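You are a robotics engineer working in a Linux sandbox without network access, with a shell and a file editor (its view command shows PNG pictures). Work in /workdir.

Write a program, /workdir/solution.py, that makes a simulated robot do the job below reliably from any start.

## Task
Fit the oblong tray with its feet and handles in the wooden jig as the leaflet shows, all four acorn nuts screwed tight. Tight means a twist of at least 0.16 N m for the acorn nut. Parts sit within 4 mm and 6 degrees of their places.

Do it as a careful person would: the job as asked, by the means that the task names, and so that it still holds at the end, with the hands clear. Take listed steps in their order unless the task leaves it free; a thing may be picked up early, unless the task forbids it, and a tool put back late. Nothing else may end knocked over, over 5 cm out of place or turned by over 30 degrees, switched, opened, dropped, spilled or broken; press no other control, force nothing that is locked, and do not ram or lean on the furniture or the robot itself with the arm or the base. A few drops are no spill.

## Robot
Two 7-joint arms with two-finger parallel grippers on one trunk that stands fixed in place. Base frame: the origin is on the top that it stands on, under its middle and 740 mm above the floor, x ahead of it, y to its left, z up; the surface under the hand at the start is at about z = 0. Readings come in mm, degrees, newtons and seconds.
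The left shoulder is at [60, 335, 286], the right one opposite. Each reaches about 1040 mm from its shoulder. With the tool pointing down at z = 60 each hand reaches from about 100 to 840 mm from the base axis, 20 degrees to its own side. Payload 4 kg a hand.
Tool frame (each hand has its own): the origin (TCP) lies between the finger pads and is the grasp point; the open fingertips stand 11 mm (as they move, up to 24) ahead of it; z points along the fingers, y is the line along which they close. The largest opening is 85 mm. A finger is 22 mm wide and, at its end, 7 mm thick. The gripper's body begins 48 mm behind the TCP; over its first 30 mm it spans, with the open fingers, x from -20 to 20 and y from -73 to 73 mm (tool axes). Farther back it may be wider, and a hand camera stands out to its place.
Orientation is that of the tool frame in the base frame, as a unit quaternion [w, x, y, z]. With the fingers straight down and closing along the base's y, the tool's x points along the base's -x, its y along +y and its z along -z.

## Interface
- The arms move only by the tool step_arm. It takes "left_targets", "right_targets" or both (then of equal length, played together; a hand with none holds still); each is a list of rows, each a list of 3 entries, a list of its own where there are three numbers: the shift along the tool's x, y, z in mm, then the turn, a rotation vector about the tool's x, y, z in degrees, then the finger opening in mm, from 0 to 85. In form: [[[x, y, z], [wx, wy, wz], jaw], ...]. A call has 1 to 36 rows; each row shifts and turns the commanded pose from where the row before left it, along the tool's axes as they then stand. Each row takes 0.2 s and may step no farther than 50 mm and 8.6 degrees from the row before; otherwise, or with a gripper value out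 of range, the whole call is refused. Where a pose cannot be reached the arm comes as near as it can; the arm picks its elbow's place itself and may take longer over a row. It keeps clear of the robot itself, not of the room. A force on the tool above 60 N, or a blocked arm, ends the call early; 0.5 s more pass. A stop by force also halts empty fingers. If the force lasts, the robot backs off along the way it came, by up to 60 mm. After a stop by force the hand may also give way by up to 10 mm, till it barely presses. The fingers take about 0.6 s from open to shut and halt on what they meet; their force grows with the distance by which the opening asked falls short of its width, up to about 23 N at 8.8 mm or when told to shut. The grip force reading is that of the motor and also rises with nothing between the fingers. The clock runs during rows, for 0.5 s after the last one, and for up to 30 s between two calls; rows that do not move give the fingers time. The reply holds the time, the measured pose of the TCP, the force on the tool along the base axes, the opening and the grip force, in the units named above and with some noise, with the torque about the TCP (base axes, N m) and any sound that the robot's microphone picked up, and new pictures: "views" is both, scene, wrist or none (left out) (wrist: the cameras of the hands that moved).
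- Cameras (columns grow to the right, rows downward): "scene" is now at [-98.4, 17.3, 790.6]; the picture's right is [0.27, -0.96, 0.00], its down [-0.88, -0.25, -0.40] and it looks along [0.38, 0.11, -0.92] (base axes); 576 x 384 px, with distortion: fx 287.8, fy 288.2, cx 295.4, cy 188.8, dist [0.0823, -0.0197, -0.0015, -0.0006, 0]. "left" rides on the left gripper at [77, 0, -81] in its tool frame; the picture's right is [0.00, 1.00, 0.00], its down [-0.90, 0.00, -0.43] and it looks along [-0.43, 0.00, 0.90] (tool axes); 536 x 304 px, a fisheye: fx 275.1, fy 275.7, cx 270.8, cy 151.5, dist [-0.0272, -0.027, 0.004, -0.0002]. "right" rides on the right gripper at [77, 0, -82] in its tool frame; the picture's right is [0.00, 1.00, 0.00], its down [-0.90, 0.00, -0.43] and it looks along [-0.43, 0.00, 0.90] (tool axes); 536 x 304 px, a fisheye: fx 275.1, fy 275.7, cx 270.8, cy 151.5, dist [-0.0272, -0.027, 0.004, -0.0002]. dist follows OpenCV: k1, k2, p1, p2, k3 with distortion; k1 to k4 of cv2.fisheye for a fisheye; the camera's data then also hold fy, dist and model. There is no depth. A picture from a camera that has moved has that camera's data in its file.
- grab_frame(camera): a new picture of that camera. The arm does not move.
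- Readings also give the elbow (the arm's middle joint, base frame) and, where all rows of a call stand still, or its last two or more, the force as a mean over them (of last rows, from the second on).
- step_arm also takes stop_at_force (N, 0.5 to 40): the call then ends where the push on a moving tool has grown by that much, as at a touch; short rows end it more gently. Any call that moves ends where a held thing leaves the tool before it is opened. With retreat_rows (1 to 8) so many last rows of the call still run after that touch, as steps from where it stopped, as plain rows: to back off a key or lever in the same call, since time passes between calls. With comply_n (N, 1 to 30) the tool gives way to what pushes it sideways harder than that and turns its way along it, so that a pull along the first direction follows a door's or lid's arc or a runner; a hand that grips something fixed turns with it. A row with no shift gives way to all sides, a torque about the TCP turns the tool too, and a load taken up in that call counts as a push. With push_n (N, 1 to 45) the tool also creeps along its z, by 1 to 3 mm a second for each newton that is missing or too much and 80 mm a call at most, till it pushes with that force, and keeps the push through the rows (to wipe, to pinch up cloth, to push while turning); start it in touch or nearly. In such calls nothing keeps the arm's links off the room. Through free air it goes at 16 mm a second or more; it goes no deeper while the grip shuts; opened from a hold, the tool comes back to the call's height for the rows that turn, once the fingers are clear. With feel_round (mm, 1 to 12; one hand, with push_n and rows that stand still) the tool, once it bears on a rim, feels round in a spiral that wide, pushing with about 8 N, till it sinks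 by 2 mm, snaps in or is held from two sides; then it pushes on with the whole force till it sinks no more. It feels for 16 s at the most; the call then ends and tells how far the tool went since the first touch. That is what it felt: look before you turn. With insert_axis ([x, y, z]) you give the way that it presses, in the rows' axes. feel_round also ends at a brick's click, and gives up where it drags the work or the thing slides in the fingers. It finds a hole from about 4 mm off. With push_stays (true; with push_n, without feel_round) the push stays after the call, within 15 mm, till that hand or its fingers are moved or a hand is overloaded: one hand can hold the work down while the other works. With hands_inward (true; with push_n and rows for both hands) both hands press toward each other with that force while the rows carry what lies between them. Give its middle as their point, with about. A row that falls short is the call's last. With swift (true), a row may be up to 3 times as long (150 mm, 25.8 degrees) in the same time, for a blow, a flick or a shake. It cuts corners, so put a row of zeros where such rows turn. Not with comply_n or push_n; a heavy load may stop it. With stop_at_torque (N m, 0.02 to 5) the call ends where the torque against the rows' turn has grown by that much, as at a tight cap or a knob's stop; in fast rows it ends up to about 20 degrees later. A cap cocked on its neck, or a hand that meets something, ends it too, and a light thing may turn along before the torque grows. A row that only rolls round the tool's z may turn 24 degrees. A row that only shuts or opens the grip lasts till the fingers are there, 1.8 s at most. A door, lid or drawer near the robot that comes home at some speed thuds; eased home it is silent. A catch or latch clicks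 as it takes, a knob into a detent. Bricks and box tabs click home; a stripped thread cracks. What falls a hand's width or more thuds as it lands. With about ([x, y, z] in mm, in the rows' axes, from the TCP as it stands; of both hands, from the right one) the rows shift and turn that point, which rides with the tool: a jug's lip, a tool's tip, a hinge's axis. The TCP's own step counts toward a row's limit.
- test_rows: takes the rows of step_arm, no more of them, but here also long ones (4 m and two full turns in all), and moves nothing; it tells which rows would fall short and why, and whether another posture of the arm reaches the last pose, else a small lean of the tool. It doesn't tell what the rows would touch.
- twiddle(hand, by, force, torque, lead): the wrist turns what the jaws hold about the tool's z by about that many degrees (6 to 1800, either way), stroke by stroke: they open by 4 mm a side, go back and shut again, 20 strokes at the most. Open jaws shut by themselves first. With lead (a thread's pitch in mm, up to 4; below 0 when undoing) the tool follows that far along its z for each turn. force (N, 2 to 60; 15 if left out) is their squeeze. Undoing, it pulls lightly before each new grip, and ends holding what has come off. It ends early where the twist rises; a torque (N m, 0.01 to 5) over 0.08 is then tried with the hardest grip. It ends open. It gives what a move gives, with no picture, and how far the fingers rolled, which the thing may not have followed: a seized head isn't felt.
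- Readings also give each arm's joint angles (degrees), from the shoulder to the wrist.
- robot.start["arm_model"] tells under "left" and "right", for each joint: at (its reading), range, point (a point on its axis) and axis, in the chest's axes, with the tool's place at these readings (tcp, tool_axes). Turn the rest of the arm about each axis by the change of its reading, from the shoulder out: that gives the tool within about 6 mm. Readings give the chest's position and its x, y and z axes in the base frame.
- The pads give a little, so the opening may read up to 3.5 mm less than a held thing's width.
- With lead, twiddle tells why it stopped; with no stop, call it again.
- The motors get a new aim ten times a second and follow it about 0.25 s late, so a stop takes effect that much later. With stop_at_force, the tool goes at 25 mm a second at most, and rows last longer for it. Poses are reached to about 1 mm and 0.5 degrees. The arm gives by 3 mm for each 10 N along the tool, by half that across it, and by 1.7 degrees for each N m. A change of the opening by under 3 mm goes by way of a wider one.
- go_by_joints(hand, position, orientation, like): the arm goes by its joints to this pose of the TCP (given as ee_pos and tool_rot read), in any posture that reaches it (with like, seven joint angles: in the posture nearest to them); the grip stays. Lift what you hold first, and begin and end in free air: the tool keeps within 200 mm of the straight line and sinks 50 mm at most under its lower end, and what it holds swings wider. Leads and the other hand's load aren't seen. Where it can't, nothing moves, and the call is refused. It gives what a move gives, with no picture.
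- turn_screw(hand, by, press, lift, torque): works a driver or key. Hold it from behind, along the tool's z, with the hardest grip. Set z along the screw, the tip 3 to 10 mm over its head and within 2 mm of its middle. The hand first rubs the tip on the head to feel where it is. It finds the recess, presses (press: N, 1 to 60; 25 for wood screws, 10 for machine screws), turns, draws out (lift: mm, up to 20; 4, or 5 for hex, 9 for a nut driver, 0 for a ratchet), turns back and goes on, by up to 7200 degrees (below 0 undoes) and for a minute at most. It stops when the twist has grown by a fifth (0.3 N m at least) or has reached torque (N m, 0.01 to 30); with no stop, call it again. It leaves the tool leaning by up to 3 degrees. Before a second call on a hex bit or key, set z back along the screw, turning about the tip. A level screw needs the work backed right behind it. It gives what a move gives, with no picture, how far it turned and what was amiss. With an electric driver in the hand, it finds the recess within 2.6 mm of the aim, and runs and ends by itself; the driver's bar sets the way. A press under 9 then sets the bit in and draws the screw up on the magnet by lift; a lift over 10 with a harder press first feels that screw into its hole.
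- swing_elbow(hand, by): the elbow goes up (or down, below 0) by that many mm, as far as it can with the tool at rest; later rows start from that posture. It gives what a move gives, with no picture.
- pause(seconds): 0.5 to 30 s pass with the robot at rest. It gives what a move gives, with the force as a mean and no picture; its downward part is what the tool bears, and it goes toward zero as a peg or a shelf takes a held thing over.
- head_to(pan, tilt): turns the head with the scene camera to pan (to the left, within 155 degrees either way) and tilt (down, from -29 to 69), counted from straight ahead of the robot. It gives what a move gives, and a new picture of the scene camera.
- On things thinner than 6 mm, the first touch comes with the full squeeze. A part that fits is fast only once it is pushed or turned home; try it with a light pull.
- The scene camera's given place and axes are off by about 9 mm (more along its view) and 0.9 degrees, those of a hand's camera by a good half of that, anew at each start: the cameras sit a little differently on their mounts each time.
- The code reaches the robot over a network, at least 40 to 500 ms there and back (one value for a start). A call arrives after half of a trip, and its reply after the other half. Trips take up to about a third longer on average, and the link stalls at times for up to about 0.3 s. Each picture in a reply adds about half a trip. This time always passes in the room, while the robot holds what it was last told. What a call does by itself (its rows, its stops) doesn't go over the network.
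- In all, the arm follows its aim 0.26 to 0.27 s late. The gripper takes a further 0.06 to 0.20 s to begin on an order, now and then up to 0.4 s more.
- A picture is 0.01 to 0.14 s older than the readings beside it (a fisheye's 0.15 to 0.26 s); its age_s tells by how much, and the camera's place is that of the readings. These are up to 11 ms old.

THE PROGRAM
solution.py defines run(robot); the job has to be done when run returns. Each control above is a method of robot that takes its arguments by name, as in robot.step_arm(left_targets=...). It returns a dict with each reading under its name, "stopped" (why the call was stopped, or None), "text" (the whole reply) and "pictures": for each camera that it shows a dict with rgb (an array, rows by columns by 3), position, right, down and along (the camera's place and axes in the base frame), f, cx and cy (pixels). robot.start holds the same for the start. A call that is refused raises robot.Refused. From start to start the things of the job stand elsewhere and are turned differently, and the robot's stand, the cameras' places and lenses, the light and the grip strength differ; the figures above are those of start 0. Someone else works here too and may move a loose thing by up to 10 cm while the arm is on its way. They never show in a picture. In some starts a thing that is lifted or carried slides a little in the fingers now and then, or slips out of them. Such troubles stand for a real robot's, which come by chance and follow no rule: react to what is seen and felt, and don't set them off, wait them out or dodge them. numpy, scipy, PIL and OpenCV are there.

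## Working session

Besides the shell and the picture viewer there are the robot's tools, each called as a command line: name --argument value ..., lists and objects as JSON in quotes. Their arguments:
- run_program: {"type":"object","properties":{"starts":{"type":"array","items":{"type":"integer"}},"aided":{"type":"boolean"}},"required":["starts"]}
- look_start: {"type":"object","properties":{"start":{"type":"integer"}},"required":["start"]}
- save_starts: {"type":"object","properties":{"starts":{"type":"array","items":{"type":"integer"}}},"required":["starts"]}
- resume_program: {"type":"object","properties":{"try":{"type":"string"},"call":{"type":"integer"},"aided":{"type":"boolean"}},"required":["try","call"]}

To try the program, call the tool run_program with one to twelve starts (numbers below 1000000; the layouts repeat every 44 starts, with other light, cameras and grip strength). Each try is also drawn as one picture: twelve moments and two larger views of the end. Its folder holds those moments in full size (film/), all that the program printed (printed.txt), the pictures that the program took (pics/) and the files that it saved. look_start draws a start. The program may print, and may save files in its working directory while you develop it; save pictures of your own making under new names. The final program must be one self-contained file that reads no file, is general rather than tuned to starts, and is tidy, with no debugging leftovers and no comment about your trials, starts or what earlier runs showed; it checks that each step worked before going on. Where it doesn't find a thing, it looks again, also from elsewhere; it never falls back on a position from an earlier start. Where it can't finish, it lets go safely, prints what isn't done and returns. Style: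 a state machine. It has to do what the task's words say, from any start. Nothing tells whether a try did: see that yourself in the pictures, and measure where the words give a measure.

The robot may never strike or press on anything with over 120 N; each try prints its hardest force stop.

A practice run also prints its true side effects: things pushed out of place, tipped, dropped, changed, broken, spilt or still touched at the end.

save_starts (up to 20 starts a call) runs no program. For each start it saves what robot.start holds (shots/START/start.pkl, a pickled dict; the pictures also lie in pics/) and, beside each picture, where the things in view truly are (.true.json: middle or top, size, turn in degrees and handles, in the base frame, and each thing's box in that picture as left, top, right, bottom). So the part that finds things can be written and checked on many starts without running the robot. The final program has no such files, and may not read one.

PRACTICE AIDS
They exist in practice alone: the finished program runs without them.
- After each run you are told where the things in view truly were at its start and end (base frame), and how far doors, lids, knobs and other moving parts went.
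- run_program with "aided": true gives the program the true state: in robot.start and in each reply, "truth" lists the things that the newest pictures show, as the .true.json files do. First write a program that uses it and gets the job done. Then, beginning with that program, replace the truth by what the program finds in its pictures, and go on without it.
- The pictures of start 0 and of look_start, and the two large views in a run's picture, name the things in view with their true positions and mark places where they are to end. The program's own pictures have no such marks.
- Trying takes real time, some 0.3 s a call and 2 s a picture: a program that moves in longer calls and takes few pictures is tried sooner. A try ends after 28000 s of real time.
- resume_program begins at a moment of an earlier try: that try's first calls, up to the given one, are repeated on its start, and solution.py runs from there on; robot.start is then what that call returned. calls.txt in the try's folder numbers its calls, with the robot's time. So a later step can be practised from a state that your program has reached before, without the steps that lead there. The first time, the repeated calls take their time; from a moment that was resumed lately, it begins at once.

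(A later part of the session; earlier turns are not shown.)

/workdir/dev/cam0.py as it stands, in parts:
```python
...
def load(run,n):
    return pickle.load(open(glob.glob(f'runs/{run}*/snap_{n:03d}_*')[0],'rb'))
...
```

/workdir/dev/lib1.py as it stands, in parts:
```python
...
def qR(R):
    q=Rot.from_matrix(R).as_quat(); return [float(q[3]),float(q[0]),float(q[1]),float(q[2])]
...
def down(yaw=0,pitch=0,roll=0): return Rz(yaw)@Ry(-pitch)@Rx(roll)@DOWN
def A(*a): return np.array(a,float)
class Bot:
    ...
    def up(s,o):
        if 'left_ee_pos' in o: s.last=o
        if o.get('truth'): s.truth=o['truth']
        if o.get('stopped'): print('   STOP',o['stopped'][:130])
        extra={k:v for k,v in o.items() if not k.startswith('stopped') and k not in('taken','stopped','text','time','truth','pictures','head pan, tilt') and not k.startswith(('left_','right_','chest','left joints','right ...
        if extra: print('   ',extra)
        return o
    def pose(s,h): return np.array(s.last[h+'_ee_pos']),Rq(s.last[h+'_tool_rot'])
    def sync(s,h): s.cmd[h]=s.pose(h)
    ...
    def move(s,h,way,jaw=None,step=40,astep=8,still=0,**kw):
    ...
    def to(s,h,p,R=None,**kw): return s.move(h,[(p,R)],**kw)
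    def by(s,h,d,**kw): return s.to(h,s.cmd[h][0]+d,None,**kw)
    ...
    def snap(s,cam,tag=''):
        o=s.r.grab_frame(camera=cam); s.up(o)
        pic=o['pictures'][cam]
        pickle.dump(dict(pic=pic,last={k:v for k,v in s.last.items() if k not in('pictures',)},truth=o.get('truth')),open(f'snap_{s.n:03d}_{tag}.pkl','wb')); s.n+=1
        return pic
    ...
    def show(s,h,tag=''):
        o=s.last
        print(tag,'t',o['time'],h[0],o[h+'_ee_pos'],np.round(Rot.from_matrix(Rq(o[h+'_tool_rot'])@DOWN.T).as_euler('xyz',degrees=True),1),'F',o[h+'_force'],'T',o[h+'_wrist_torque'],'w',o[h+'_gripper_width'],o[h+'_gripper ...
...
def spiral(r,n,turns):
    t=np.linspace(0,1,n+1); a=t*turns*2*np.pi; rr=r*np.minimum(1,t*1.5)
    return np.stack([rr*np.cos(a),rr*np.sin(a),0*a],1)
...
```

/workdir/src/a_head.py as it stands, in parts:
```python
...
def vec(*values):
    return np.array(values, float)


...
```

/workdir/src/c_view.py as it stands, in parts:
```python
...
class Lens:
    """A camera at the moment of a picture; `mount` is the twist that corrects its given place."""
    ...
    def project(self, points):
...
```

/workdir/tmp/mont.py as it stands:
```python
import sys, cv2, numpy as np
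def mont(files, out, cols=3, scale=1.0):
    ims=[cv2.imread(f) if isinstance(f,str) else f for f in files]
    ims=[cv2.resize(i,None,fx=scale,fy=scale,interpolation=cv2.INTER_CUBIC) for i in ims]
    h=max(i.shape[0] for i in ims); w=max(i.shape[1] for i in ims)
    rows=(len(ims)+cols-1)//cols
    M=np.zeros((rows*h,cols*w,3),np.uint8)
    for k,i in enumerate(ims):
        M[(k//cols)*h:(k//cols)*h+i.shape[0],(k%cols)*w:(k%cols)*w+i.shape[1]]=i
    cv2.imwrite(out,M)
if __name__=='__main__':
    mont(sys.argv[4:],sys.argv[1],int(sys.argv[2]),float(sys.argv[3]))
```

run_program --starts '[0]' --aided true

```text
start 0: the program ran to its end; ended at 112 s after 53 calls; force stops 0; side effects: none; picture: runs/021_start0/film.png
truly, at the start (base frame, mm): tray foot middle [242.0, 104.0, 24.0], turned -92.0 degrees; tray foot middle [261.0, 17.0, 24.0], turned 95.0 degrees; tray foot middle [348.0, -113.0, 24.0], turned -56.0 degrees; tray foot middle [526.0, -305.0, 24.0], turned 172.0 degrees; oblong tray middle [326.0, 377.0, 12.0], turned 25.0 degrees; tray handle middle [105.0, -205.0, 25.0], turned -114.0 degrees; tray handle middle [208.0, -333.0, 25.0], turned 89.0 degrees; acorn nut middle [520.0, -188.0, 15.0], turned -7.0 degrees; acorn nut middle [257.0, -146.0, 15.0], turned 94.0 degrees; acorn nut middle [532.0, -20.0, 15.0], turned -94.0 degrees; acorn nut middle [516.0, -109.0, 15.0], turned -133.0 degrees; leaflet middle [717.0, 136.0, 133.0], turned -88.0 degrees
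truly, at the end (base frame, mm): tray foot middle [242.0, 104.0, 24.0], turned -92.0 degrees; tray foot middle [261.0, 17.0, 24.0], turned 95.0 degrees; tray foot middle [348.0, -113.0, 24.0], turned -56.0 degrees; tray foot middle [526.0, -305.0, 24.0], turned 172.0 degrees; oblong tray middle [326.0, 377.0, 12.0], turned 25.0 degrees; tray handle middle [105.0, -205.0, 25.0], turned -114.0 degrees; tray handle middle [208.0, -333.0, 25.0], turned 89.0 degrees; acorn nut middle [520.0, -188.0, 15.0], turned -7.0 degrees; acorn nut middle [257.0, -146.0, 15.0], turned 94.0 degrees; acorn nut middle [532.0, -20.0, 15.0], turned -94.0 degrees; acorn nut middle [516.0, -109.0, 15.0], turned -133.0 degrees; leaflet middle [717.0, 136.0, 133.0], turned -88.0 degrees
.7  74.5  92.1] [167.1, -350.4, 690.2] 35.8
yaw -30 [-10.7  16.2 -39.1  92.9  10.5  74.6 119.8] [169.2, -355.1, 691.7] 37.3
-90 [ -2.6  14.3 -27.6  93.2   6.8  74.   63.6] [161.9, -341.2, 695.2] 39.6
    {'right hand out of reach, approached as far as the arm can': 'row 1'}
swing [ -2.5  14.5 -27.7  93.1   6.9  74.2  63.7] [163.4, -341.4, 691.2] 40.6
p [430, -50, 200] [ 19.2  29.8 -27.4  91.5  15.   62.4  39.5] [259.1, -268.7, 650.7] 42.4
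p [430, 100, 200] [ 36.8  42.4 -25.3  68.2  17.5  73.1  28.6] [289.8, -166.8, 599.0] 44.0
p [430, -100, 200] [ 12.6  26.  -27.7  97.4  13.5  60.   45.3] [237.3, -292.2, 664.2] 45.9
p [430, -300, 200] [-15.9  17.4 -25.5 108.8   8.8  55.8  76.4] [180.1, -371.7, 687.8] 47.7
p [350, -450, 200] [-39.4   9.5 -19.1 118.7   3.8  52.4 108.2] [110.6, -376.6, 703.3] 49.6
p [400, -300, 200] [-17.1  14.2 -26.1 113.5   7.7  53.9  77.1] [155.7, -364.3, 696.9] 51.8
p [600, -300, 200] [ -9.9  38.7 -23.6  74.5  15.4  70.1  75.7] [314.9, -381.7, 617.0] 53.7
p [400, -200, 200] [ -2.1  17.5 -29.1 109.6  10.2  55.4  58.3] [185.3, -341.4, 688.7] 56.3
    {'right hand out of reach, approached as far as the arm can': 'row 1'}
swing [ -2.1  17.5 -29.1 109.7  10.2  55.4  58.3] [185.3, -341.4, 688.7] 57.3
pause [ -2.1  17.5 -29.1 109.7  10.2  55.4  58.3] [185.3, -341.4, 688.7] 63.0
slow [ -2.3  17.1 -29.2 109.3   9.9  56.1  58.7] [177.0, -339.4, 690.7] 67.7
roll 30 [ 11.3   3.2 -24.5 135.1  48.7  24.5  12.3] [81.4, -331.6, 705.5] 69.7
roll -30 [ -0.9  38.  -26.5  84.5   4.   88.7  64.5] [319.3, -336.8, 618.0] 72.4
roll 0 [ -1.1  17.  -27.7 109.3   9.5  56.1  59.1] [180.7, -340.0, 689.6] 73.9
pitch 30 [ 25.1  29.1 -21.5  99.   31.2  79.2  31.1] [244.6, -246.9, 652.5] 75.4
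pitch -30 [-39.4  22.3 -45.4 117.  -19.8  46.8 100.1] [175.3, -435.3, 675.9] 77.7
pitch 0 [ -4.9  17.9 -32.6 109.2  11.4  56.2  56.9] [186.7, -344.9, 688.2] 79.1
joints [30.5 18.1 -1.7 85.9  0.5 75.9 57.5] [175.6, -267.9, 688.4] 81.6
 t 81.6 r [429.9, -99.3, 300.1] [ -0.    0.2 -90.2] F [-0.3, -0.3, -0.3] T [-0.01, 0.01, 0.01] w 85.2 0.0
joints [  36.2   17.9    6.4   86.3   -2.2   75.8 -119.7] [169.1, -258.9, 685.1] 91.4
 t 91.4 r [430.1, -99.7, 299.9] [ 0.  -0.2 89.8] F [-0.5, 0.5, -0.1] T [-0.01, 0.0, -0.02] w 85.2 0.0
 t 101.7 l [399.8, 229.6, 230.7] [ 0.2 75.  90.2] F [0.9, 0.2, -0.7] T [-0.02, 0.0, 0.02] w 85.2 0.2
    {'right hand out of reach, approached as far as the arm can': 'row 23 (row 23: joint 6, 7 at its end (1 is at the shoulder); short by 1.0 mm and 3.0 degrees)'}
```

```bash
cd /workdir; cat runs/021_start0/printed.txt | cut -c1-180
```

```text
start [-29.4  29.5 -75.6  92.   28.8  81.4 100.8] [231.3, -440.2, 653.8] 5.2
    {'right hand out of reach, approached as far as the arm can': 'row 1'}
swing [-10.6  16.4 -39.3  92.5  10.6  75.1 119.6] [171.2, -355.9, 689.8] 7.4
 689.8]
right hand out of reach, approached as far as the arm can: row 1
chest position: [-0.0, 0.1, 285.7]
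chest axes: [[1.0, 0.0, 0.0], [0.0, 1.0, 0.0], [0.0, 0.0, 1.0]]
head pan, tilt: [15.7, 66.4]
yaw -60 [ -6.6  15.4 -33.4  92.6   8.7  74.9  91.9] [163.6, -349.6, 693.4] 8.9
yaw -90 [ -2.7  14.6 -27.9  92.8   6.9  74.4  63.6] [160.7, -338.8, 693.6] 10.4
yaw -120 [  1.1  14.  -22.7  92.9   5.3  74.4  35.2] [157.2, -334.0, 693.0] 11.8
yaw -150 [  4.9  13.4 -17.9  93.2   3.9  74.1   6.3] [156.0, -329.1, 694.8] 13.3
yaw -180 [  8.6  13.1 -13.2  93.2   3.1  74.2 -22.4] [154.8, -323.3, 698.3] 14.8
yaw -210 [ 12.1  12.8  -8.7  93.4   1.8  74.1 -51.2] [150.9, -316.2, 697.7] 16.3
yaw -240 [ 15.4  12.4  -4.4  93.8   0.8  73.8 -79.9] [147.9, -310.2, 698.9] 17.8
yaw -270 [  18.9   12.5   -0.1   93.6   -0.2   74.  -109.1] [150.2, -306.7, 695.9] 19.3
yaw -300 [  22.4   12.1    4.    94.    -1.    73.7 -138.1] [143.7, -301.9, 696.8] 20.8
yaw -330 [  25.8   12.4    8.3   93.8   -1.9   74.1 -167.2] [145.0, -294.6, 698.2] 22.3
yaw -300 [  22.6   12.4    4.2   93.8   -1.    74.  -138. ] [143.7, -300.5, 696.9] 23.8
yaw -270 [  19.4   12.6    0.3   93.4   -0.1   74.3 -109.2] [150.2, -305.7, 695.9] 25.2
yaw -240 [ 16.4  12.7  -3.7  93.3   1.   74.3 -80.5] [148.0, -307.9, 695.3] 26.7
yaw -210 [ 12.8  12.6  -7.8  93.7   1.6  73.7 -50.7] [150.8, -314.4, 697.7] 28.2
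yaw -180 [  9.5  12.8 -11.9  93.5   2.7  73.8 -21.7] [151.0, -319.9, 696.1] 29.7
yaw -150 [  6.3  13.1 -16.1  93.6   3.7  73.7   6.9] [153.9, -323.2, 692.6] 31.2
yaw -120 [  0.6  13.8 -23.6  93.3   5.7  74.   34.8] [159.5, -335.9, 695.4] 32.7
yaw -90 [ -3.   14.5 -28.3  93.2   7.1  74.1  63.4] [162.2, -341.4, 693.9] 34.3
yaw -60 [ -6.7  15.4 -33.5  92.8   8.7  74.5  92.1] [167.1, -350.4, 690.2] 35.8
yaw -30 [-10.7  16.2 -39.1  92.9  10.5  74.6 119.8] [169.2, -355.1, 691.7] 37.3
-90 [ -2.6  14.3 -27.6  93.2   6.8  74.   63.6] [161.9, -341.2, 695.2] 39.6
    {'right hand out of reach, approached as far as the arm can': 'row 1'}
swing [ -2.5  14.5 -27.7  93.1   6.9  74.2  63.7] [163.4, -341.4, 691.2] 40.6
p [430, -50, 200] [ 19.2  29.8 -27.4  91.5  15.   62.4  39.5] [259.1, -268.7, 650.7] 42.4
p [430, 100, 200] [ 36.8  42.4 -25.3  68.2  17.5  73.1  28.6] [289.8, -166.8, 599.0] 44.0
p [430, -100, 200] [ 12.6  26.  -27.7  97.4  13.5  60.   45.3] [237.3, -292.2, 664.2] 45.9
p [430, -300, 200] [-15.9  17.4 -25.5 108.8   8.8  55.8  76.4] [180.1, -371.7, 687.8] 47.7
p [350, -450, 200] [-39.4   9.5 -19.1 118.7   3.8  52.4 108.2] [110.6, -376.6, 703.3] 49.6
p [400, -300, 200] [-17.1  14.2 -26.1 113.5   7.7  53.9  77.1] [155.7, -364.3, 696.9] 51.8
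p [600, -300, 200] [ -9.9  38.7 -23.6  74.5  15.4  70.1  75.7] [314.9, -381.7, 617.0] 53.7
p [400, -200, 200] [ -2.1  17.5 -29.1 109.6  10.2  55.4  58.3] [185.3, -341.4, 688.7] 56.3
    {'right hand out of reach, approached as far as the arm can': 'row 1'}
swing [ -2.1  17.5 -29.1 109.7  10.2  55.4  58.3] [185.3, -341.4, 688.7] 57.3
pause [ -2.1  17.5 -29.1 109.7  10.2  55.4  58.3] [185.3, -341.4, 688.7] 63.0
slow [ -2.3  17.1 -29.2 109.3   9.9  56.1  58.7] [177.0, -339.4, 690.7] 67.7
roll 30 [ 11.3   3.2 -24.5 135.1  48.7  24.5  12.3] [81.4, -331.6, 705.5] 69.7
roll -30 [ -0.9  38.  -26.5  84.5   4.   88.7  64.5] [319.3, -336.8, 618.0] 72.4
roll 0 [ -1.1  17.  -27.7 109.3   9.5  56.1  59.1] [180.7, -340.0, 689.6] 73.9
pitch 30 [ 25.1  29.1 -21.5  99.   31.2  79.2  31.1] [244.6, -246.9, 652.5] 75.4
pitch -30 [-39.4  22.3 -45.4 117.  -19.8  46.8 100.1] [175.3, -435.3, 675.9] 77.7
pitch 0 [ -4.9  17.9 -32.6 109.2  11.4  56.2  56.9] [186.7, -344.9, 688.2] 79.1
joints [30.5 18.1 -1.7 85.9  0.5 75.9 57.5] [175.6, -267.9, 688.4] 81.6
 t 81.6 r [429.9, -99.3, 300.1] [ -0.    0.2 -90.2] F [-0.3, -0.3, -0.3] T [-0.01, 0.01, 0.01] w 85.2 0.0
joints [  36.2   17.9    6.4   86.3   -2.2   75.8 -119.7] [169.1, -258.9, 685.1] 91.4
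 t 91.4 r [430.1, -99.7, 299.9] [ 0.  -0.2 89.8] F [-0.5, 0.5, -0.1] T [-0.01, 0.0, -0.02] w 85.2 0.0
 t 101.7 l [399.8, 229.6, 230.7] [ 0.2 75.  90.2] F [0.9, 0.2, -0.7] T [-0.02, 0.0, 0.02] w 85.2 0.2
    {'right hand out of reach, approached as far as the arm can': 'row 23 (row 23: joint 6, 7 at its end (1 is at the shoulder); short by 1.0 mm and 3.0 degrees)'}
```

```bash
cd /workdir; python tmp/mont.py tmp/m.png 2 1.5 $(ls runs/021_start0/pics/*left.png | tail -3)
```

```text
(no output)
```

View /workdir/tmp/m.png

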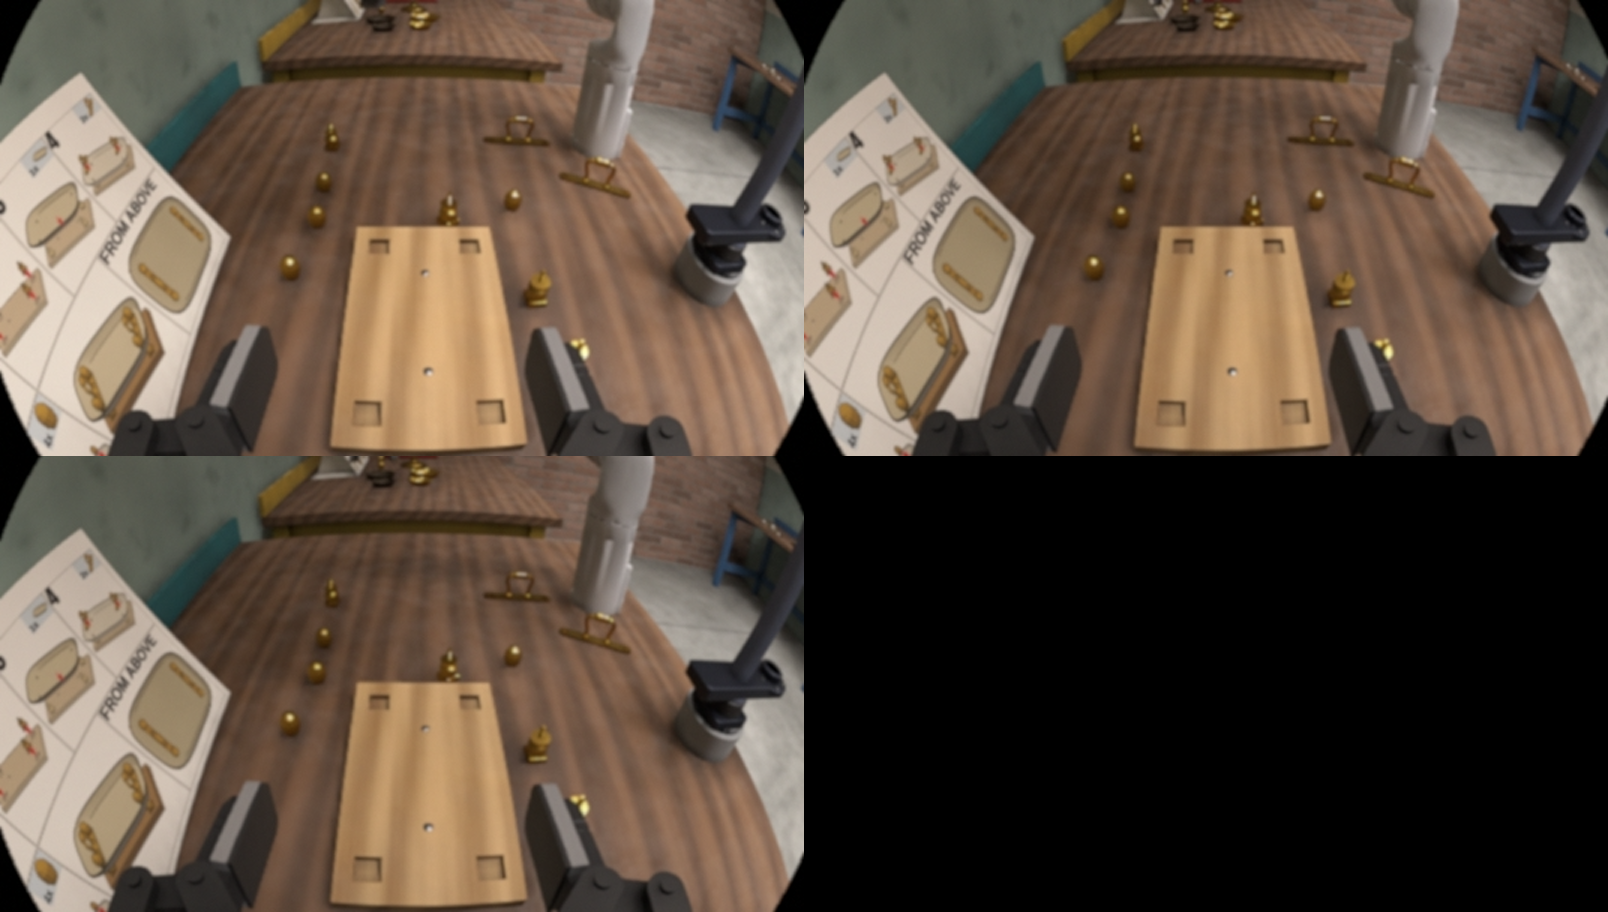

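```bash
cd /workdir; tail -1 runs/021_start0/calls.txt; cat > dev/e20.py <<'EOF'
def run(robot):
    b=Bot(robot); h='right'
    b.to('left',[400,150,200],down(90,-100),still=4); b.show('left')
    b.to(h,[400,-100,150],down(-270),still=4,jaw=30); b.snap('left','back')
    b.to(h,[400,-100,150],down(-180),still=4); b.snap('left','side')
    b.to(h,[400,-100,150],down(-90),still=4); b.snap('left','front')
    b.to(h,[400,-100,150],down(-90),still=4,jaw=60); b.snap('left','front')
EOF
cat dev/lib1.py dev/e20.py > solution.py
```

```text
53 111.6 s grab_frame
```

resume_program --try "021_start0" --call 53 --aided true

```text
start 0: the program ran to its end; ended at 122 s after 9 calls; force stops 0; side effects: none; picture: runs/022_start0/film.png
truly, at the start (base frame, mm): tray foot middle [242.0, 104.0, 24.0], turned -92.0 degrees; tray foot middle [261.0, 17.0, 24.0], turned 95.0 degrees; tray foot middle [348.0, -113.0, 24.0], turned -56.0 degrees; tray foot middle [526.0, -305.0, 24.0], turned 172.0 degrees; oblong tray middle [326.0, 377.0, 12.0], turned 25.0 degrees; tray handle middle [105.0, -205.0, 25.0], turned -114.0 degrees; tray handle middle [208.0, -333.0, 25.0], turned 89.0 degrees; acorn nut middle [520.0, -188.0, 15.0], turned -7.0 degrees; acorn nut middle [257.0, -146.0, 15.0], turned 94.0 degrees; acorn nut middle [532.0, -20.0, 15.0], turned -94.0 degrees; acorn nut middle [516.0, -109.0, 15.0], turned -133.0 degrees; leaflet middle [717.0, 136.0, 133.0], turned -88.0 degrees
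truly, at the end (base frame, mm): tray foot middle [242.0, 104.0, 24.0], turned -92.0 degrees; tray foot middle [261.0, 17.0, 24.0], turned 95.0 degrees; tray foot middle [348.0, -113.0, 24.0], turned -56.0 degrees; tray foot middle [526.0, -305.0, 24.0], turned 172.0 degrees; oblong tray middle [326.0, 377.0, 12.0], turned 25.0 degrees; tray handle middle [105.0, -205.0, 25.0], turned -114.0 degrees; tray handle middle [208.0, -333.0, 25.0], turned 89.0 degrees; acorn nut middle [520.0, -188.0, 15.0], turned -7.0 degrees; acorn nut middle [257.0, -146.0, 15.0], turned 94.0 degrees; acorn nut middle [532.0, -20.0, 15.0], turned -94.0 degrees; acorn nut middle [516.0, -109.0, 15.0], turned -133.0 degrees; leaflet middle [717.0, 136.0, 133.0], turned -88.0 degrees
 t 114.0 l [398.6, 149.6, 200.2] [-178.4   80.1  -88.3] F [-0.4, 0.1, 0.0] T [0.01, 0.05, 0.02] w 85.2 0.1
    {'right hand out of reach, approached as far as the arm can': 'row 2 (row 2: joint 6, 7 at its end (1 is at the shoulder); short by 1.0 mm and 3.0 degrees)'}
    {'right hand out of reach, approached as far as the arm can': 'row 1 (row 1: joint 6, 7 at its end (1 is at the shoulder); short by 1.0 mm and 7.0 degrees)'}
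```

```bash
cd /workdir; cat > tmp/hand.py <<'EOF'
import sys,pickle,numpy as np,cv2,glob
exec(open('src/a_head.py').read()); exec(open('src/b_shapes.py').read()); exec(open('src/c_view.py').read())
sys.path.insert(0,'tmp'); from mont import mont
ims=[]
for f in sorted(glob.glob('runs/022_start0/snap*')):
    d=pickle.load(open(f,'rb')); p=d['pic']; L=Lens(p,vec(3.48,-11.03,-11.96,-0.43,-0.5,0.06)); t=np.array(d['last']['right_ee_pos'])
    xs=np.arange(130,-130,-.5); zs=np.arange(260,-40,-.5)
    P=np.stack(np.broadcast_arrays(t[0]+xs[None,:],t[1],t[2]+zs[:,None]),-1); uv=L.project(P).astype(np.float32)
    im=cv2.remap(p['rgb'],uv[...,0],uv[...,1],cv2.INTER_CUBIC); im=(255*(im/255.)**0.6).astype(np.uint8)
    for k in range(0,520,40): im[::4,(k+20)%520]=(255,0,0)
    for k in range(0,600,40): im[k,::4]=(255,0,0)
    im[520,:]=(0,255,0); im[:,260]=(0,255,0)
    ims.append(im[...,::-1])
mont(ims,'tmp/m.png',4,.9)
EOF
python tmp/hand.py
```

```text
(no output)
```

View /workdir/tmp/m.png

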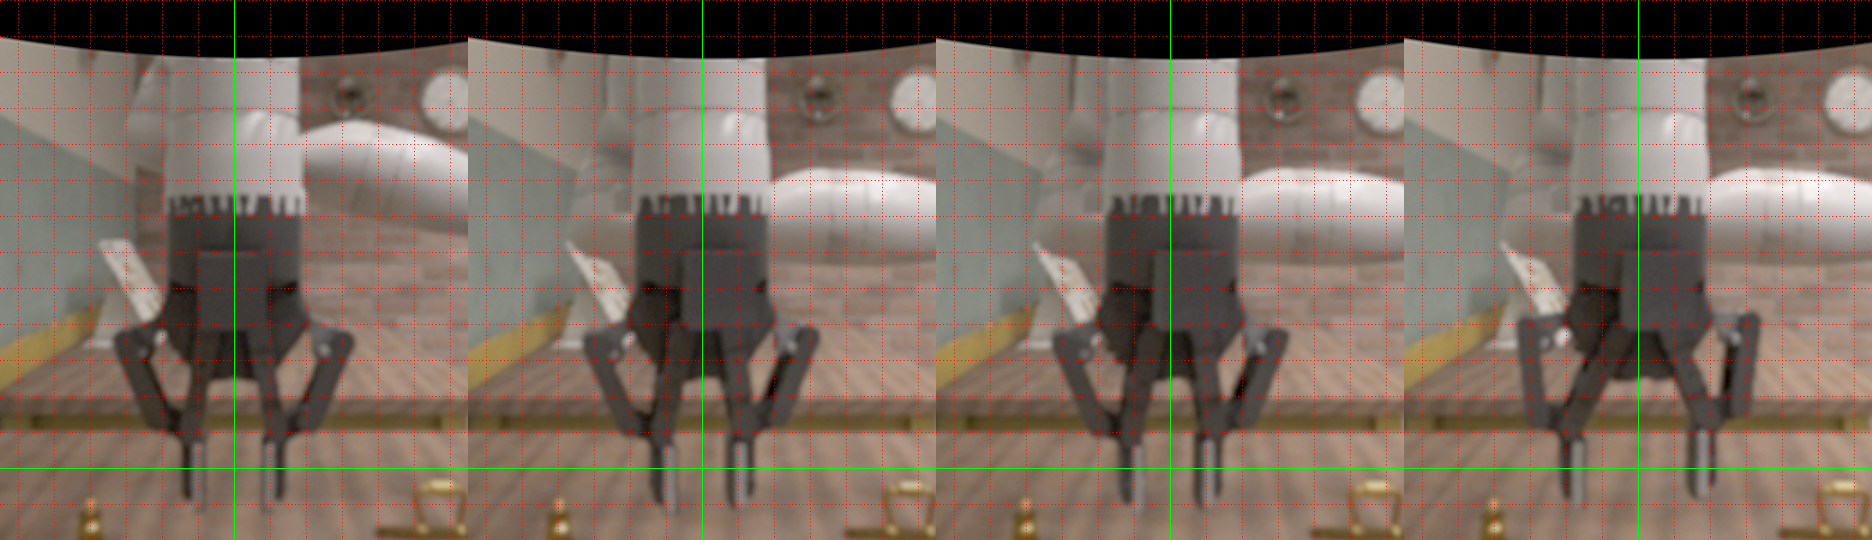

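```bash
cd /workdir; cat > dev/e20.py <<'EOF'
def run(robot):
    b=Bot(robot); h='right'
    b.to('left',[400,150,200],down(90,-100),still=4); b.show('left')
    for yaw in (45,0,-45,-90,-135,-180):
        b.to(h,[400,-100,150],down(yaw),still=4,jaw=30); b.show(h)
        if yaw%90==0: b.snap('left','v')
EOF
cat dev/lib1.py dev/e20.py > solution.py
```

```text
(no output)
```

resume_program --try "021_start0" --call 53 --aided true

```text
start 0: the program ran to its end; ended at 131 s after 10 calls; force stops 0; side effects: none; picture: runs/023_start0/film.png
truly, at the start (base frame, mm): tray foot middle [242.0, 104.0, 24.0], turned -92.0 degrees; tray foot middle [261.0, 17.0, 24.0], turned 95.0 degrees; tray foot middle [348.0, -113.0, 24.0], turned -56.0 degrees; tray foot middle [526.0, -305.0, 24.0], turned 172.0 degrees; oblong tray middle [326.0, 377.0, 12.0], turned 25.0 degrees; tray handle middle [105.0, -205.0, 25.0], turned -114.0 degrees; tray handle middle [208.0, -333.0, 25.0], turned 89.0 degrees; acorn nut middle [520.0, -188.0, 15.0], turned -7.0 degrees; acorn nut middle [257.0, -146.0, 15.0], turned 94.0 degrees; acorn nut middle [532.0, -20.0, 15.0], turned -94.0 degrees; acorn nut middle [516.0, -109.0, 15.0], turned -133.0 degrees; leaflet middle [717.0, 136.0, 133.0], turned -88.0 degrees
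truly, at the end (base frame, mm): tray foot middle [242.0, 104.0, 24.0], turned -92.0 degrees; tray foot middle [261.0, 17.0, 24.0], turned 95.0 degrees; tray foot middle [348.0, -113.0, 24.0], turned -56.0 degrees; tray foot middle [526.0, -305.0, 24.0], turned 172.0 degrees; oblong tray middle [326.0, 377.0, 12.0], turned 25.0 degrees; tray handle middle [105.0, -205.0, 25.0], turned -114.0 degrees; tray handle middle [208.0, -333.0, 25.0], turned 89.0 degrees; acorn nut middle [520.0, -188.0, 15.0], turned -7.0 degrees; acorn nut middle [257.0, -146.0, 15.0], turned 94.0 degrees; acorn nut middle [532.0, -20.0, 15.0], turned -94.0 degrees; acorn nut middle [516.0, -109.0, 15.0], turned -133.0 degrees; leaflet middle [717.0, 136.0, 133.0], turned -88.0 degrees
 t 114.0 l [399.0, 149.4, 200.5] [179.3  80.  -90.7] F [-1.2, -0.1, -0.3] T [-0.02, 0.0, 0.0] w 85.2 0.0
 t 116.7 r [398.9, -98.9, 149.4] [ 0.  0. 45.] F [-0.3, 0.0, 0.3] T [-0.01, 0.02, 0.02] w 30.5 0.0
 t 119.3 r [399.2, -99.4, 150.0] [0.  0.  0.3] F [0.7, 0.2, 0.1] T [-0.01, 0.0, 0.02] w 30.5 0.1
 t 122.3 r [398.8, -99.1, 151.0] [ -0.2  -0.1 -44.9] F [-0.7, 0.6, -0.3] T [0.03, 0.0, -0.01] w 30.5 0.1
 t 125.0 r [399.6, -99.3, 150.8] [  0.2   0.  -90. ] F [0.4, 0.6, -0.8] T [0.01, 0.03, -0.03] w 30.5 0.1
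 t 128.0 r [399.2, -99.4, 150.3] [   0.1   -0.  -135. ] F [-1.0, 0.1, -0.3] T [-0.02, -0.02, -0.01] w 30.5 0.1
 t 130.6 r [399.2, -99.1, 150.2] [  0.   -0.3 180. ] F [1.3, 0.5, 0.2] T [0.03, -0.01, -0.02] w 30.5 0.2
```

```bash
cd /workdir; sed -i 's/022_start0/023_start0/; s/4,.9)/3,1)/' tmp/hand.py; python tmp/hand.py
```

```text
(no output)
```

View /workdir/tmp/m.png

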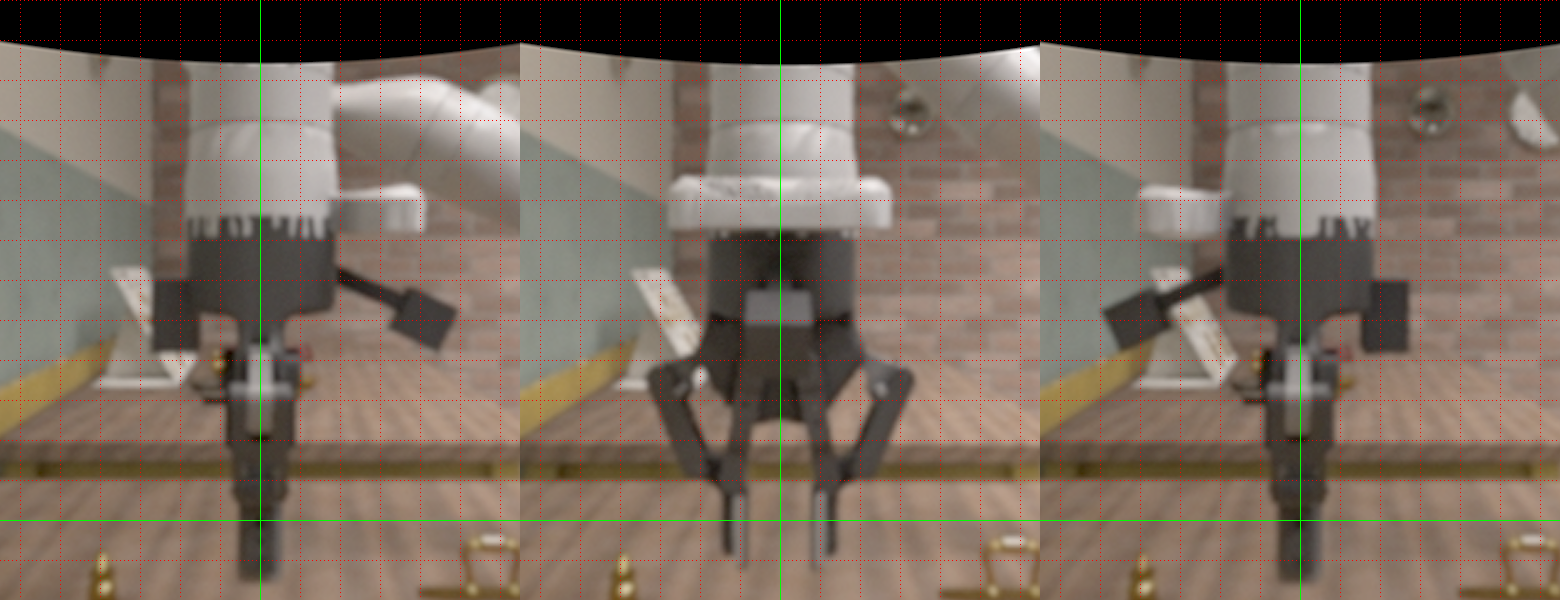

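```bash
cd /workdir; python - <<'EOF'
import pickle,numpy as np
for s in range(30):
    st=pickle.load(open(f'shots/{s}/start.pkl','rb'))
    print(s,st['left_ee_pos'],st['left_elbow'],st['left_joint angles'][6],st['right_ee_pos'],st['right_elbow'],st['right_joint angles'][6])
print([k for k in st]); print({k:(v if k!='rgb' else v.shape) for k,v in st['pictures']['scene'].items()})
EOF
```

```text
0 [443.1, 122.3, 326.6] [218.5, 337.4, 675.4] 137.7 [460.2, -289.7, 289.4] [241.4, -513.4, 617.6] 135.2
1 [510.8, 185.8, 258.0] [266.1, 366.6, 647.1] 144.3 [437.8, -140.3, 287.0] [210.2, -341.9, 681.1] 140.2
2 [542.4, 33.4, 286.4] [307.9, 238.8, 615.6] 140.0 [476.4, -432.9, 276.2] [220.3, -272.4, 671.1] -146.6
3 [447.6, 106.2, 247.5] [229.2, 303.0, 667.6] 139.2 [512.3, -264.2, 302.3] [244.8, -428.3, 649.7] 149.4
4 [402.6, 222.6, 287.3] [199.3, 454.9, 660.6] 131.5 [449.3, -98.5, 267.6] [233.8, -305.6, 669.1] 137.7
5 [499.0, 215.8, 306.8] [274.0, 433.9, 637.5] 137.2 [534.4, -236.2, 243.5] [294.0, -424.4, 621.2] 142.8
6 [390.1, 243.3, 333.8] [208.7, 499.8, 639.9] 126.2 [449.3, -98.0, 267.8] [233.4, -302.8, 668.3] 137.8
7 [425.1, 174.7, 296.1] [177.2, 353.3, 689.1] 145.6 [422.2, -182.8, 322.7] [170.3, -364.7, 690.2] 145.3
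8 [439.5, 135.4, 255.6] [224.2, 335.7, 673.5] 138.1 [419.1, -188.8, 298.2] [175.2, -369.0, 691.5] 145.1
9 [543.5, 16.6, 278.9] [328.4, 248.6, 598.1] 133.8 [466.1, -419.3, 265.1] [214.0, -258.3, 670.6] -146.0
10 [429.1, 165.2, 262.7] [204.7, 360.1, 681.0] 140.2 [459.6, -290.0, 345.5] [206.3, -477.0, 649.1] 144.0
11 [419.9, 187.1, 287.8] [166.6, 347.2, 691.9] 149.4 [479.7, -256.1, 284.4] [222.3, -424.1, 663.2] 148.2
12 [372.8, -50.6, 269.9] [214.9, 209.7, 657.6] 122.3 [465.2, -557.4, 240.7] [241.2, -364.4, 662.8] -137.8
13 [412.5, 354.4, 348.7] [195.6, 574.3, 599.4] 135.7 [456.5, -55.8, 267.9] [239.8, -265.1, 663.7] 137.4
14 [443.1, 122.5, 335.3] [190.6, 303.1, 684.5] 145.1 [403.5, -220.9, 284.2] [179.8, -422.6, 680.4] 139.2
15 [423.2, 179.9, 255.2] [187.8, 350.9, 689.3] 145.7 [497.5, -219.3, 290.5] [262.0, -425.0, 644.9] 140.0
16 [452.0, 85.0, 307.8] [221.0, 286.3, 674.5] 140.6 [480.9, -342.4, 280.0] [209.3, -196.9, 657.5] -151.0
17 [536.0, -89.3, 255.5] [324.3, 142.0, 554.2] 133.7 [419.4, -624.6, 315.8] [199.4, -402.1, 675.8] -132.8
18 [437.6, 141.8, 240.2] [228.2, 341.8, 671.7] 137.8 [420.8, -185.9, 318.5] [173.4, -366.8, 690.5] 145.5
19 [540.0, 60.8, 283.9] [294.8, 257.3, 624.3] 141.8 [415.4, -350.7, 274.6] [236.5, -91.1, 579.3] -123.3
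20 [421.9, 183.3, 256.5] [182.7, 348.7, 692.2] 146.5 [433.0, -154.9, 318.0] [194.3, -350.1, 682.2] 141.8
21 [481.6, 251.7, 277.7] [238.6, 443.9, 652.6] 143.1 [451.8, -86.2, 284.9] [230.5, -292.8, 669.7] 138.1
22 [539.1, 68.1, 308.3] [290.5, 264.0, 630.6] 142.9 [429.8, -424.1, 260.0] [221.2, -204.7, 658.5] -132.5
23 [495.1, 224.3, 253.6] [235.0, 370.7, 665.8] 151.7 [504.5, -201.8, 276.7] [267.8, -399.3, 644.2] 141.0
24 [441.4, 129.1, 307.7] [198.6, 316.9, 683.5] 142.8 [479.4, -255.5, 241.7] [231.8, -418.5, 660.4] 147.7
25 [463.2, 284.5, 242.2] [235.6, 481.1, 634.0] 140.1 [433.7, -152.5, 329.3] [189.6, -349.4, 685.8] 142.1
26 [538.1, 74.9, 296.2] [295.0, 271.7, 631.9] 142.1 [430.2, -331.8, 243.3] [189.8, -153.9, 647.2] -142.8
27 [404.0, 219.7, 306.0] [182.5, 438.1, 673.0] 136.6 [436.4, -144.6, 304.7] [199.1, -338.9, 681.9] 141.8
28 [539.9, 62.8, 321.3] [306.2, 273.4, 624.9] 139.9 [396.1, -372.5, 299.6] [153.1, -569.5, 618.9] 141.5
29 [456.9, 294.4, 336.0] [184.4, 448.9, 666.4] 150.8 [435.0, -149.0, 307.4] [193.6, -347.3, 684.9] 142.2
['stopped', 'text', 'time', 'left_ee_pos', 'left_tool_rot', 'left_force', 'left_wrist_torque', 'left_gripper_width', 'left_gripper_force', 'left_joint angles', 'left_elbow', 'right_ee_pos', 'right_tool_rot', 'right_force', 'right_wrist_torque', 'right_gripper_width', 'right_gripper_force', 'right_joint angles', 'right_elbow', 'chest position', 'chest axes', 'head pan, tilt', 'pictures', 'arm_model']
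{'position': array([-87.2, -15.1, 799.6]), 'right': array([-0.2036, -0.9791,  0.    ]), 'down': array([-0.8389,  0.1744, -0.5156]), 'along': array([ 0.5048, -0.105 , -0.8568]), 'f': 285.6, 'cx': 295.4, 'cy': 188.8, 'fy': 285.9, 'dist': array([ 0.0823, -0.0197, -0.0015, -0.0006,  0.    ]), 'model': 'radial', 'age_s': 0.113, 'rgb': (384, 576, 3)}
```

```bash
cd /workdir; cat > dev/e21.py <<'EOF'
def run(robot):
    b=Bot(robot); h='right'; rng=np.random.default_rng(0)
    b.to('left',[350,450,330],down(20)); b.to(h,[430,-200,300],down(-60),jaw=30); b.up(robot.go_by_joints(hand=h,position=[430,-100,300],orientation=qR(down(-90)),like=[32,30,0,95,0,55,58])); b.sync(h)
    E={}
    def rec(tag):
        q,Q=b.pose(h); E.setdefault(tag,[]).append(np.r_[q-b.cmd[h][0],np.degrees(Rot.from_matrix(Q@b.cmd[h][1].T).as_rotvec())])
    for i in range(10):
        p=A(rng.uniform(300,520),rng.uniform(-300,50),150); R=down(rng.uniform(-200,-60))
        b.to(h,p,R); rec('0 arrive')
        for k in range(5): b.up(robot.pause(seconds=1)); rec(f'1 pause {k}')
        b.by(h,[0,0,-30],step=10); b.by(h,[0,0,-8],step=1); rec('2 slow 1')
        b.by(h,[0,0,-5],step=0.3); rec('3 slow .3')
        b.by(h,[0,0,-8],step=1,stop_at_force=3); rec('4 slow force')
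        c=b.cmd[h][0]; b.move(h,[(c+d,None) for d in spiral(1,16,3)[::-1]],still=2); rec('5 spiral in')
        b.up(robot.pause(seconds=1)); rec('6 pause')
    for k,v in E.items(): v=np.array(v); print(k,'mean',v.mean(0),'rms',np.sqrt((v**2).mean(0)),'max xy',np.hypot(v[:,0],v[:,1]).max().round(2))
EOF
cat dev/lib1.py dev/e21.py > solution.py
```

```text
(no output)
```

run_program --starts '[0,2,3]' --aided true

```text
start 0: the program ran to its end; ended at 282 s after 123 calls; force stops 0; side effects: none; picture: runs/024_start0/film.png
truly, at the start (base frame, mm): tray foot middle [242.0, 104.0, 24.0], turned -92.0 degrees; tray foot middle [261.0, 17.0, 24.0], turned 95.0 degrees; tray foot middle [348.0, -113.0, 24.0], turned -56.0 degrees; tray foot middle [526.0, -305.0, 24.0], turned 172.0 degrees; oblong tray middle [326.0, 377.0, 12.0], turned 25.0 degrees; tray handle middle [105.0, -205.0, 25.0], turned -114.0 degrees; tray handle middle [208.0, -333.0, 25.0], turned 89.0 degrees; acorn nut middle [520.0, -188.0, 15.0], turned -7.0 degrees; acorn nut middle [257.0, -146.0, 15.0], turned 94.0 degrees; acorn nut middle [532.0, -20.0, 15.0], turned -94.0 degrees; acorn nut middle [516.0, -109.0, 15.0], turned -133.0 degrees; leaflet middle [717.0, 136.0, 133.0], turned -88.0 degrees
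truly, at the end (base frame, mm): tray foot middle [242.0, 104.0, 24.0], turned -92.0 degrees; tray foot middle [261.0, 17.0, 24.0], turned 95.0 degrees; tray foot middle [348.0, -113.0, 24.0], turned -56.0 degrees; tray foot middle [526.0, -305.0, 24.0], turned 172.0 degrees; oblong tray middle [326.0, 377.0, 12.0], turned 25.0 degrees; tray handle middle [105.0, -205.0, 25.0], turned -114.0 degrees; tray handle middle [208.0, -333.0, 25.0], turned 89.0 degrees; acorn nut middle [520.0, -188.0, 15.0], turned -7.0 degrees; acorn nut middle [257.0, -146.0, 15.0], turned 94.0 degrees; acorn nut middle [532.0, -20.0, 15.0], turned -94.0 degrees; acorn nut middle [516.0, -109.0, 15.0], turned -133.0 degrees; leaflet middle [717.0, 136.0, 133.0], turned -88.0 degrees
0 arrive mean [-0.16 -0.21  0.11  0.22 -0.09  0.09] rms [0.86 0.57 0.85 0.27 0.18 0.18] max xy 2.03
1 pause 0 mean [-0.2  -0.23  0.03  0.22 -0.06  0.14] rms [0.62 0.5  0.86 0.25 0.12 0.18] max xy 1.4
1 pause 1 mean [-0.2  -0.23  0.04  0.22 -0.06  0.14] rms [0.62 0.5  0.84 0.25 0.12 0.18] max xy 1.4
1 pause 2 mean [-0.21 -0.23  0.03  0.22 -0.06  0.14] rms [0.64 0.49 0.86 0.25 0.12 0.18] max xy 1.4
1 pause 3 mean [-0.22 -0.23  0.03  0.22 -0.06  0.14] rms [0.65 0.5  0.86 0.25 0.12 0.18] max xy 1.4
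1 pause 4 mean [-0.2  -0.23  0.04  0.22 -0.06  0.14] rms [0.63 0.49 0.84 0.25 0.12 0.18] max xy 1.34
2 slow 1 mean [-0.13 -0.07  0.13  0.2  -0.04  0.14] rms [0.31 0.64 0.58 0.23 0.12 0.18] max xy 1.25
3 slow .3 mean [ 0.04 -0.01  0.02  0.21 -0.06  0.13] rms [0.43 0.54 0.84 0.24 0.11 0.19] max xy 1.38
4 slow force mean [ 0.01  0.05 -0.26  0.2  -0.04  0.12] rms [0.51 0.43 0.61 0.23 0.12 0.19] max xy 1.18
5 spiral in mean [ 0.24 -0.22  0.01  0.22 -0.06  0.12] rms [0.51 0.53 0.45 0.25 0.12 0.19] max xy 1.12
6 pause mean [ 0.26 -0.22  0.04  0.22 -0.06  0.13] rms [0.54 0.53 0.48 0.25 0.12 0.19] max xy 1.22

start 2: the program ran to its end; ended at 325 s after 123 calls; force stops 0; side effects: none; picture: runs/024_start2/film.png
truly, at the start (base frame, mm): tray foot middle [148.0, -340.0, 24.0], turned 157.0 degrees; tray foot middle [154.0, -173.0, 24.0], turned 108.0 degrees; tray foot middle [352.0, -308.0, 24.0], turned -38.0 degrees; tray foot middle [271.0, -131.0, 24.0], turned -45.0 degrees; oblong tray middle [385.0, 423.0, 12.0], turned -41.0 degrees; tray handle middle [496.0, -40.0, 25.0], turned -24.0 degrees; tray handle middle [459.0, -187.0, 25.0], turned -65.0 degrees; acorn nut middle [279.0, -207.0, 15.0], turned -19.0 degrees; acorn nut middle [421.0, -381.0, 15.0], turned 85.0 degrees; acorn nut middle [212.0, -231.0, 15.0], turned 91.0 degrees; acorn nut middle [217.0, -289.0, 15.0], turned 84.0 degrees; leaflet middle [696.0, 60.0, 133.0], turned -88.0 degrees
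truly, at the end (base frame, mm): tray foot middle [148.0, -340.0, 24.0], turned 157.0 degrees; tray foot middle [154.0, -173.0, 24.0], turned 108.0 degrees; tray foot middle [352.0, -308.0, 24.0], turned -38.0 degrees; tray foot middle [271.0, -131.0, 24.0], turned -45.0 degrees; oblong tray middle [385.0, 423.0, 12.0], turned -41.0 degrees; tray handle middle [496.0, -40.0, 25.0], turned -24.0 degrees; tray handle middle [459.0, -187.0, 25.0], turned -65.0 degrees; acorn nut middle [279.0, -207.0, 15.0], turned -19.0 degrees; acorn nut middle [421.0, -381.0, 15.0], turned 85.0 degrees; acorn nut middle [212.0, -231.0, 15.0], turned 91.0 degrees; acorn nut middle [217.0, -289.0, 15.0], turned 84.0 degrees; leaflet middle [696.0, 60.0, 133.0], turned -88.0 degrees
    {'right hand out of reach, approached as far as the arm can': 'row 7 (row 7: joint 6, 7 at its end (1 is at the shoulder); short by 11.0 mm and 3.0 degrees)'}
0 arrive mean [ 0.01 -1.78 -0.19 -0.17  0.05  0.14] rms [0.69 2.11 0.83 0.26 0.16 0.21] max xy 3.55
1 pause 0 mean [ 0.11 -1.76 -0.19 -0.17  0.04  0.17] rms [0.55 2.05 0.79 0.24 0.13 0.22] max xy 3.28
1 pause 1 mean [ 0.11 -1.77 -0.18 -0.17  0.04  0.17] rms [0.56 2.06 0.78 0.24 0.13 0.22] max xy 3.28
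1 pause 2 mean [ 0.1  -1.77 -0.18 -0.17  0.04  0.17] rms [0.55 2.06 0.78 0.24 0.13 0.22] max xy 3.28
1 pause 3 mean [ 0.11 -1.78 -0.18 -0.17  0.04  0.17] rms [0.56 2.06 0.78 0.24 0.13 0.22] max xy 3.28
1 pause 4 mean [ 0.11 -1.78 -0.18 -0.17  0.04  0.17] rms [0.55 2.06 0.78 0.24 0.13 0.22] max xy 3.28
2 slow 1 mean [ 0.04 -1.83  0.08 -0.19  0.05  0.16] rms [0.39 1.94 0.45 0.25 0.12 0.21] max xy 2.92
3 slow .3 mean [ 0.06 -1.76 -0.47 -0.19  0.04  0.17] rms [0.5  1.92 0.73 0.24 0.13 0.22] max xy 2.54
4 slow force mean [ 0.06 -2.1  -0.39 -0.19  0.05  0.16] rms [0.53 2.18 0.58 0.25 0.12 0.21] max xy 3.45
5 spiral in mean [ 0.17 -2.05 -0.37 -0.18  0.05  0.17] rms [0.61 2.19 0.46 0.24 0.12 0.22] max xy 3.35
6 pause mean [ 0.18 -2.04 -0.36 -0.18  0.05  0.17] rms [0.58 2.19 0.46 0.24 0.12 0.22] max xy 3.35

start 3: the program ran to its end; ended at 272 s after 123 calls; force stops 0; side effects: none; picture: runs/024_start3/film.png
truly, at the start (base frame, mm): tray foot middle [410.0, -113.0, 24.0], turned -70.0 degrees; tray foot middle [308.0, -333.0, 24.0], turned -89.0 degrees; tray foot middle [263.0, -346.0, 24.0], turned -154.0 degrees; tray foot middle [84.0, -137.0, 24.0], turned 50.0 degrees; oblong tray middle [334.0, 384.0, 12.0], turned -50.0 degrees; tray handle middle [373.0, -184.0, 25.0], turned 89.0 degrees; tray handle middle [387.0, -323.0, 25.0], turned -4.0 degrees; acorn nut middle [129.0, -44.0, 15.0], turned -166.0 degrees; acorn nut middle [228.0, 164.0, 15.0], turned -77.0 degrees; acorn nut middle [207.0, -250.0, 15.0], turned -170.0 degrees; acorn nut middle [360.0, -115.0, 15.0], turned 25.0 degrees; leaflet middle [675.0, 95.0, 133.0], turned -89.0 degrees
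truly, at the end (base frame, mm): tray foot middle [410.0, -113.0, 24.0], turned -70.0 degrees; tray foot middle [308.0, -333.0, 24.0], turned -89.0 degrees; tray foot middle [263.0, -346.0, 24.0], turned -154.0 degrees; tray foot middle [84.0, -137.0, 24.0], turned 50.0 degrees; oblong tray middle [334.0, 384.0, 12.0], turned -50.0 degrees; tray handle middle [373.0, -184.0, 25.0], turned 89.0 degrees; tray handle middle [387.0, -323.0, 25.0], turned -4.0 degrees; acorn nut middle [129.0, -44.0, 15.0], turned -166.0 degrees; acorn nut middle [228.0, 164.0, 15.0], turned -77.0 degrees; acorn nut middle [207.0, -250.0, 15.0], turned -170.0 degrees; acorn nut middle [360.0, -115.0, 15.0], turned 25.0 degrees; leaflet middle [675.0, 95.0, 133.0], turned -89.0 degrees
0 arrive mean [ 0.41 -0.86 -0.08  0.28 -0.15  0.08] rms [1.01 1.21 0.88 0.32 0.21 0.16] max xy 2.91
1 pause 0 mean [ 0.35 -0.79 -0.04  0.28 -0.14  0.11] rms [0.82 1.15 0.93 0.3  0.22 0.18] max xy 2.54
1 pause 1 mean [ 0.34 -0.79 -0.04  0.28 -0.14  0.11] rms [0.81 1.15 0.91 0.3  0.22 0.18] max xy 2.54
1 pause 2 mean [ 0.34 -0.81 -0.03  0.28 -0.14  0.11] rms [0.81 1.15 0.91 0.3  0.22 0.18] max xy 2.54
1 pause 3 mean [ 0.34 -0.79 -0.03  0.28 -0.14  0.11] rms [0.81 1.15 0.91 0.3  0.22 0.18] max xy 2.54
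1 pause 4 mean [ 0.35 -0.79 -0.03  0.28 -0.14  0.11] rms [0.81 1.15 0.91 0.3  0.22 0.18] max xy 2.54
2 slow 1 mean [ 0.73 -0.27 -0.82  0.28 -0.13  0.12] rms [0.89 0.35 1.09 0.3  0.2  0.18] max xy 1.64
3 slow .3 mean [ 0.82 -0.21 -0.65  0.29 -0.15  0.11] rms [0.88 0.7  1.02 0.31 0.19 0.18] max xy 1.93
4 slow force mean [ 0.67 -0.09 -0.83  0.28 -0.15  0.12] rms [0.77 0.53 1.07 0.3  0.19 0.18] max xy 1.98
5 spiral in mean [ 0.65 -0.15 -0.61  0.28 -0.17  0.11] rms [0.74 0.57 0.77 0.3  0.22 0.18] max xy 1.43
6 pause mean [ 0.69 -0.13 -0.58  0.28 -0.19  0.11] rms [0.76 0.52 0.77 0.31 0.24 0.18] max xy 1.43
```

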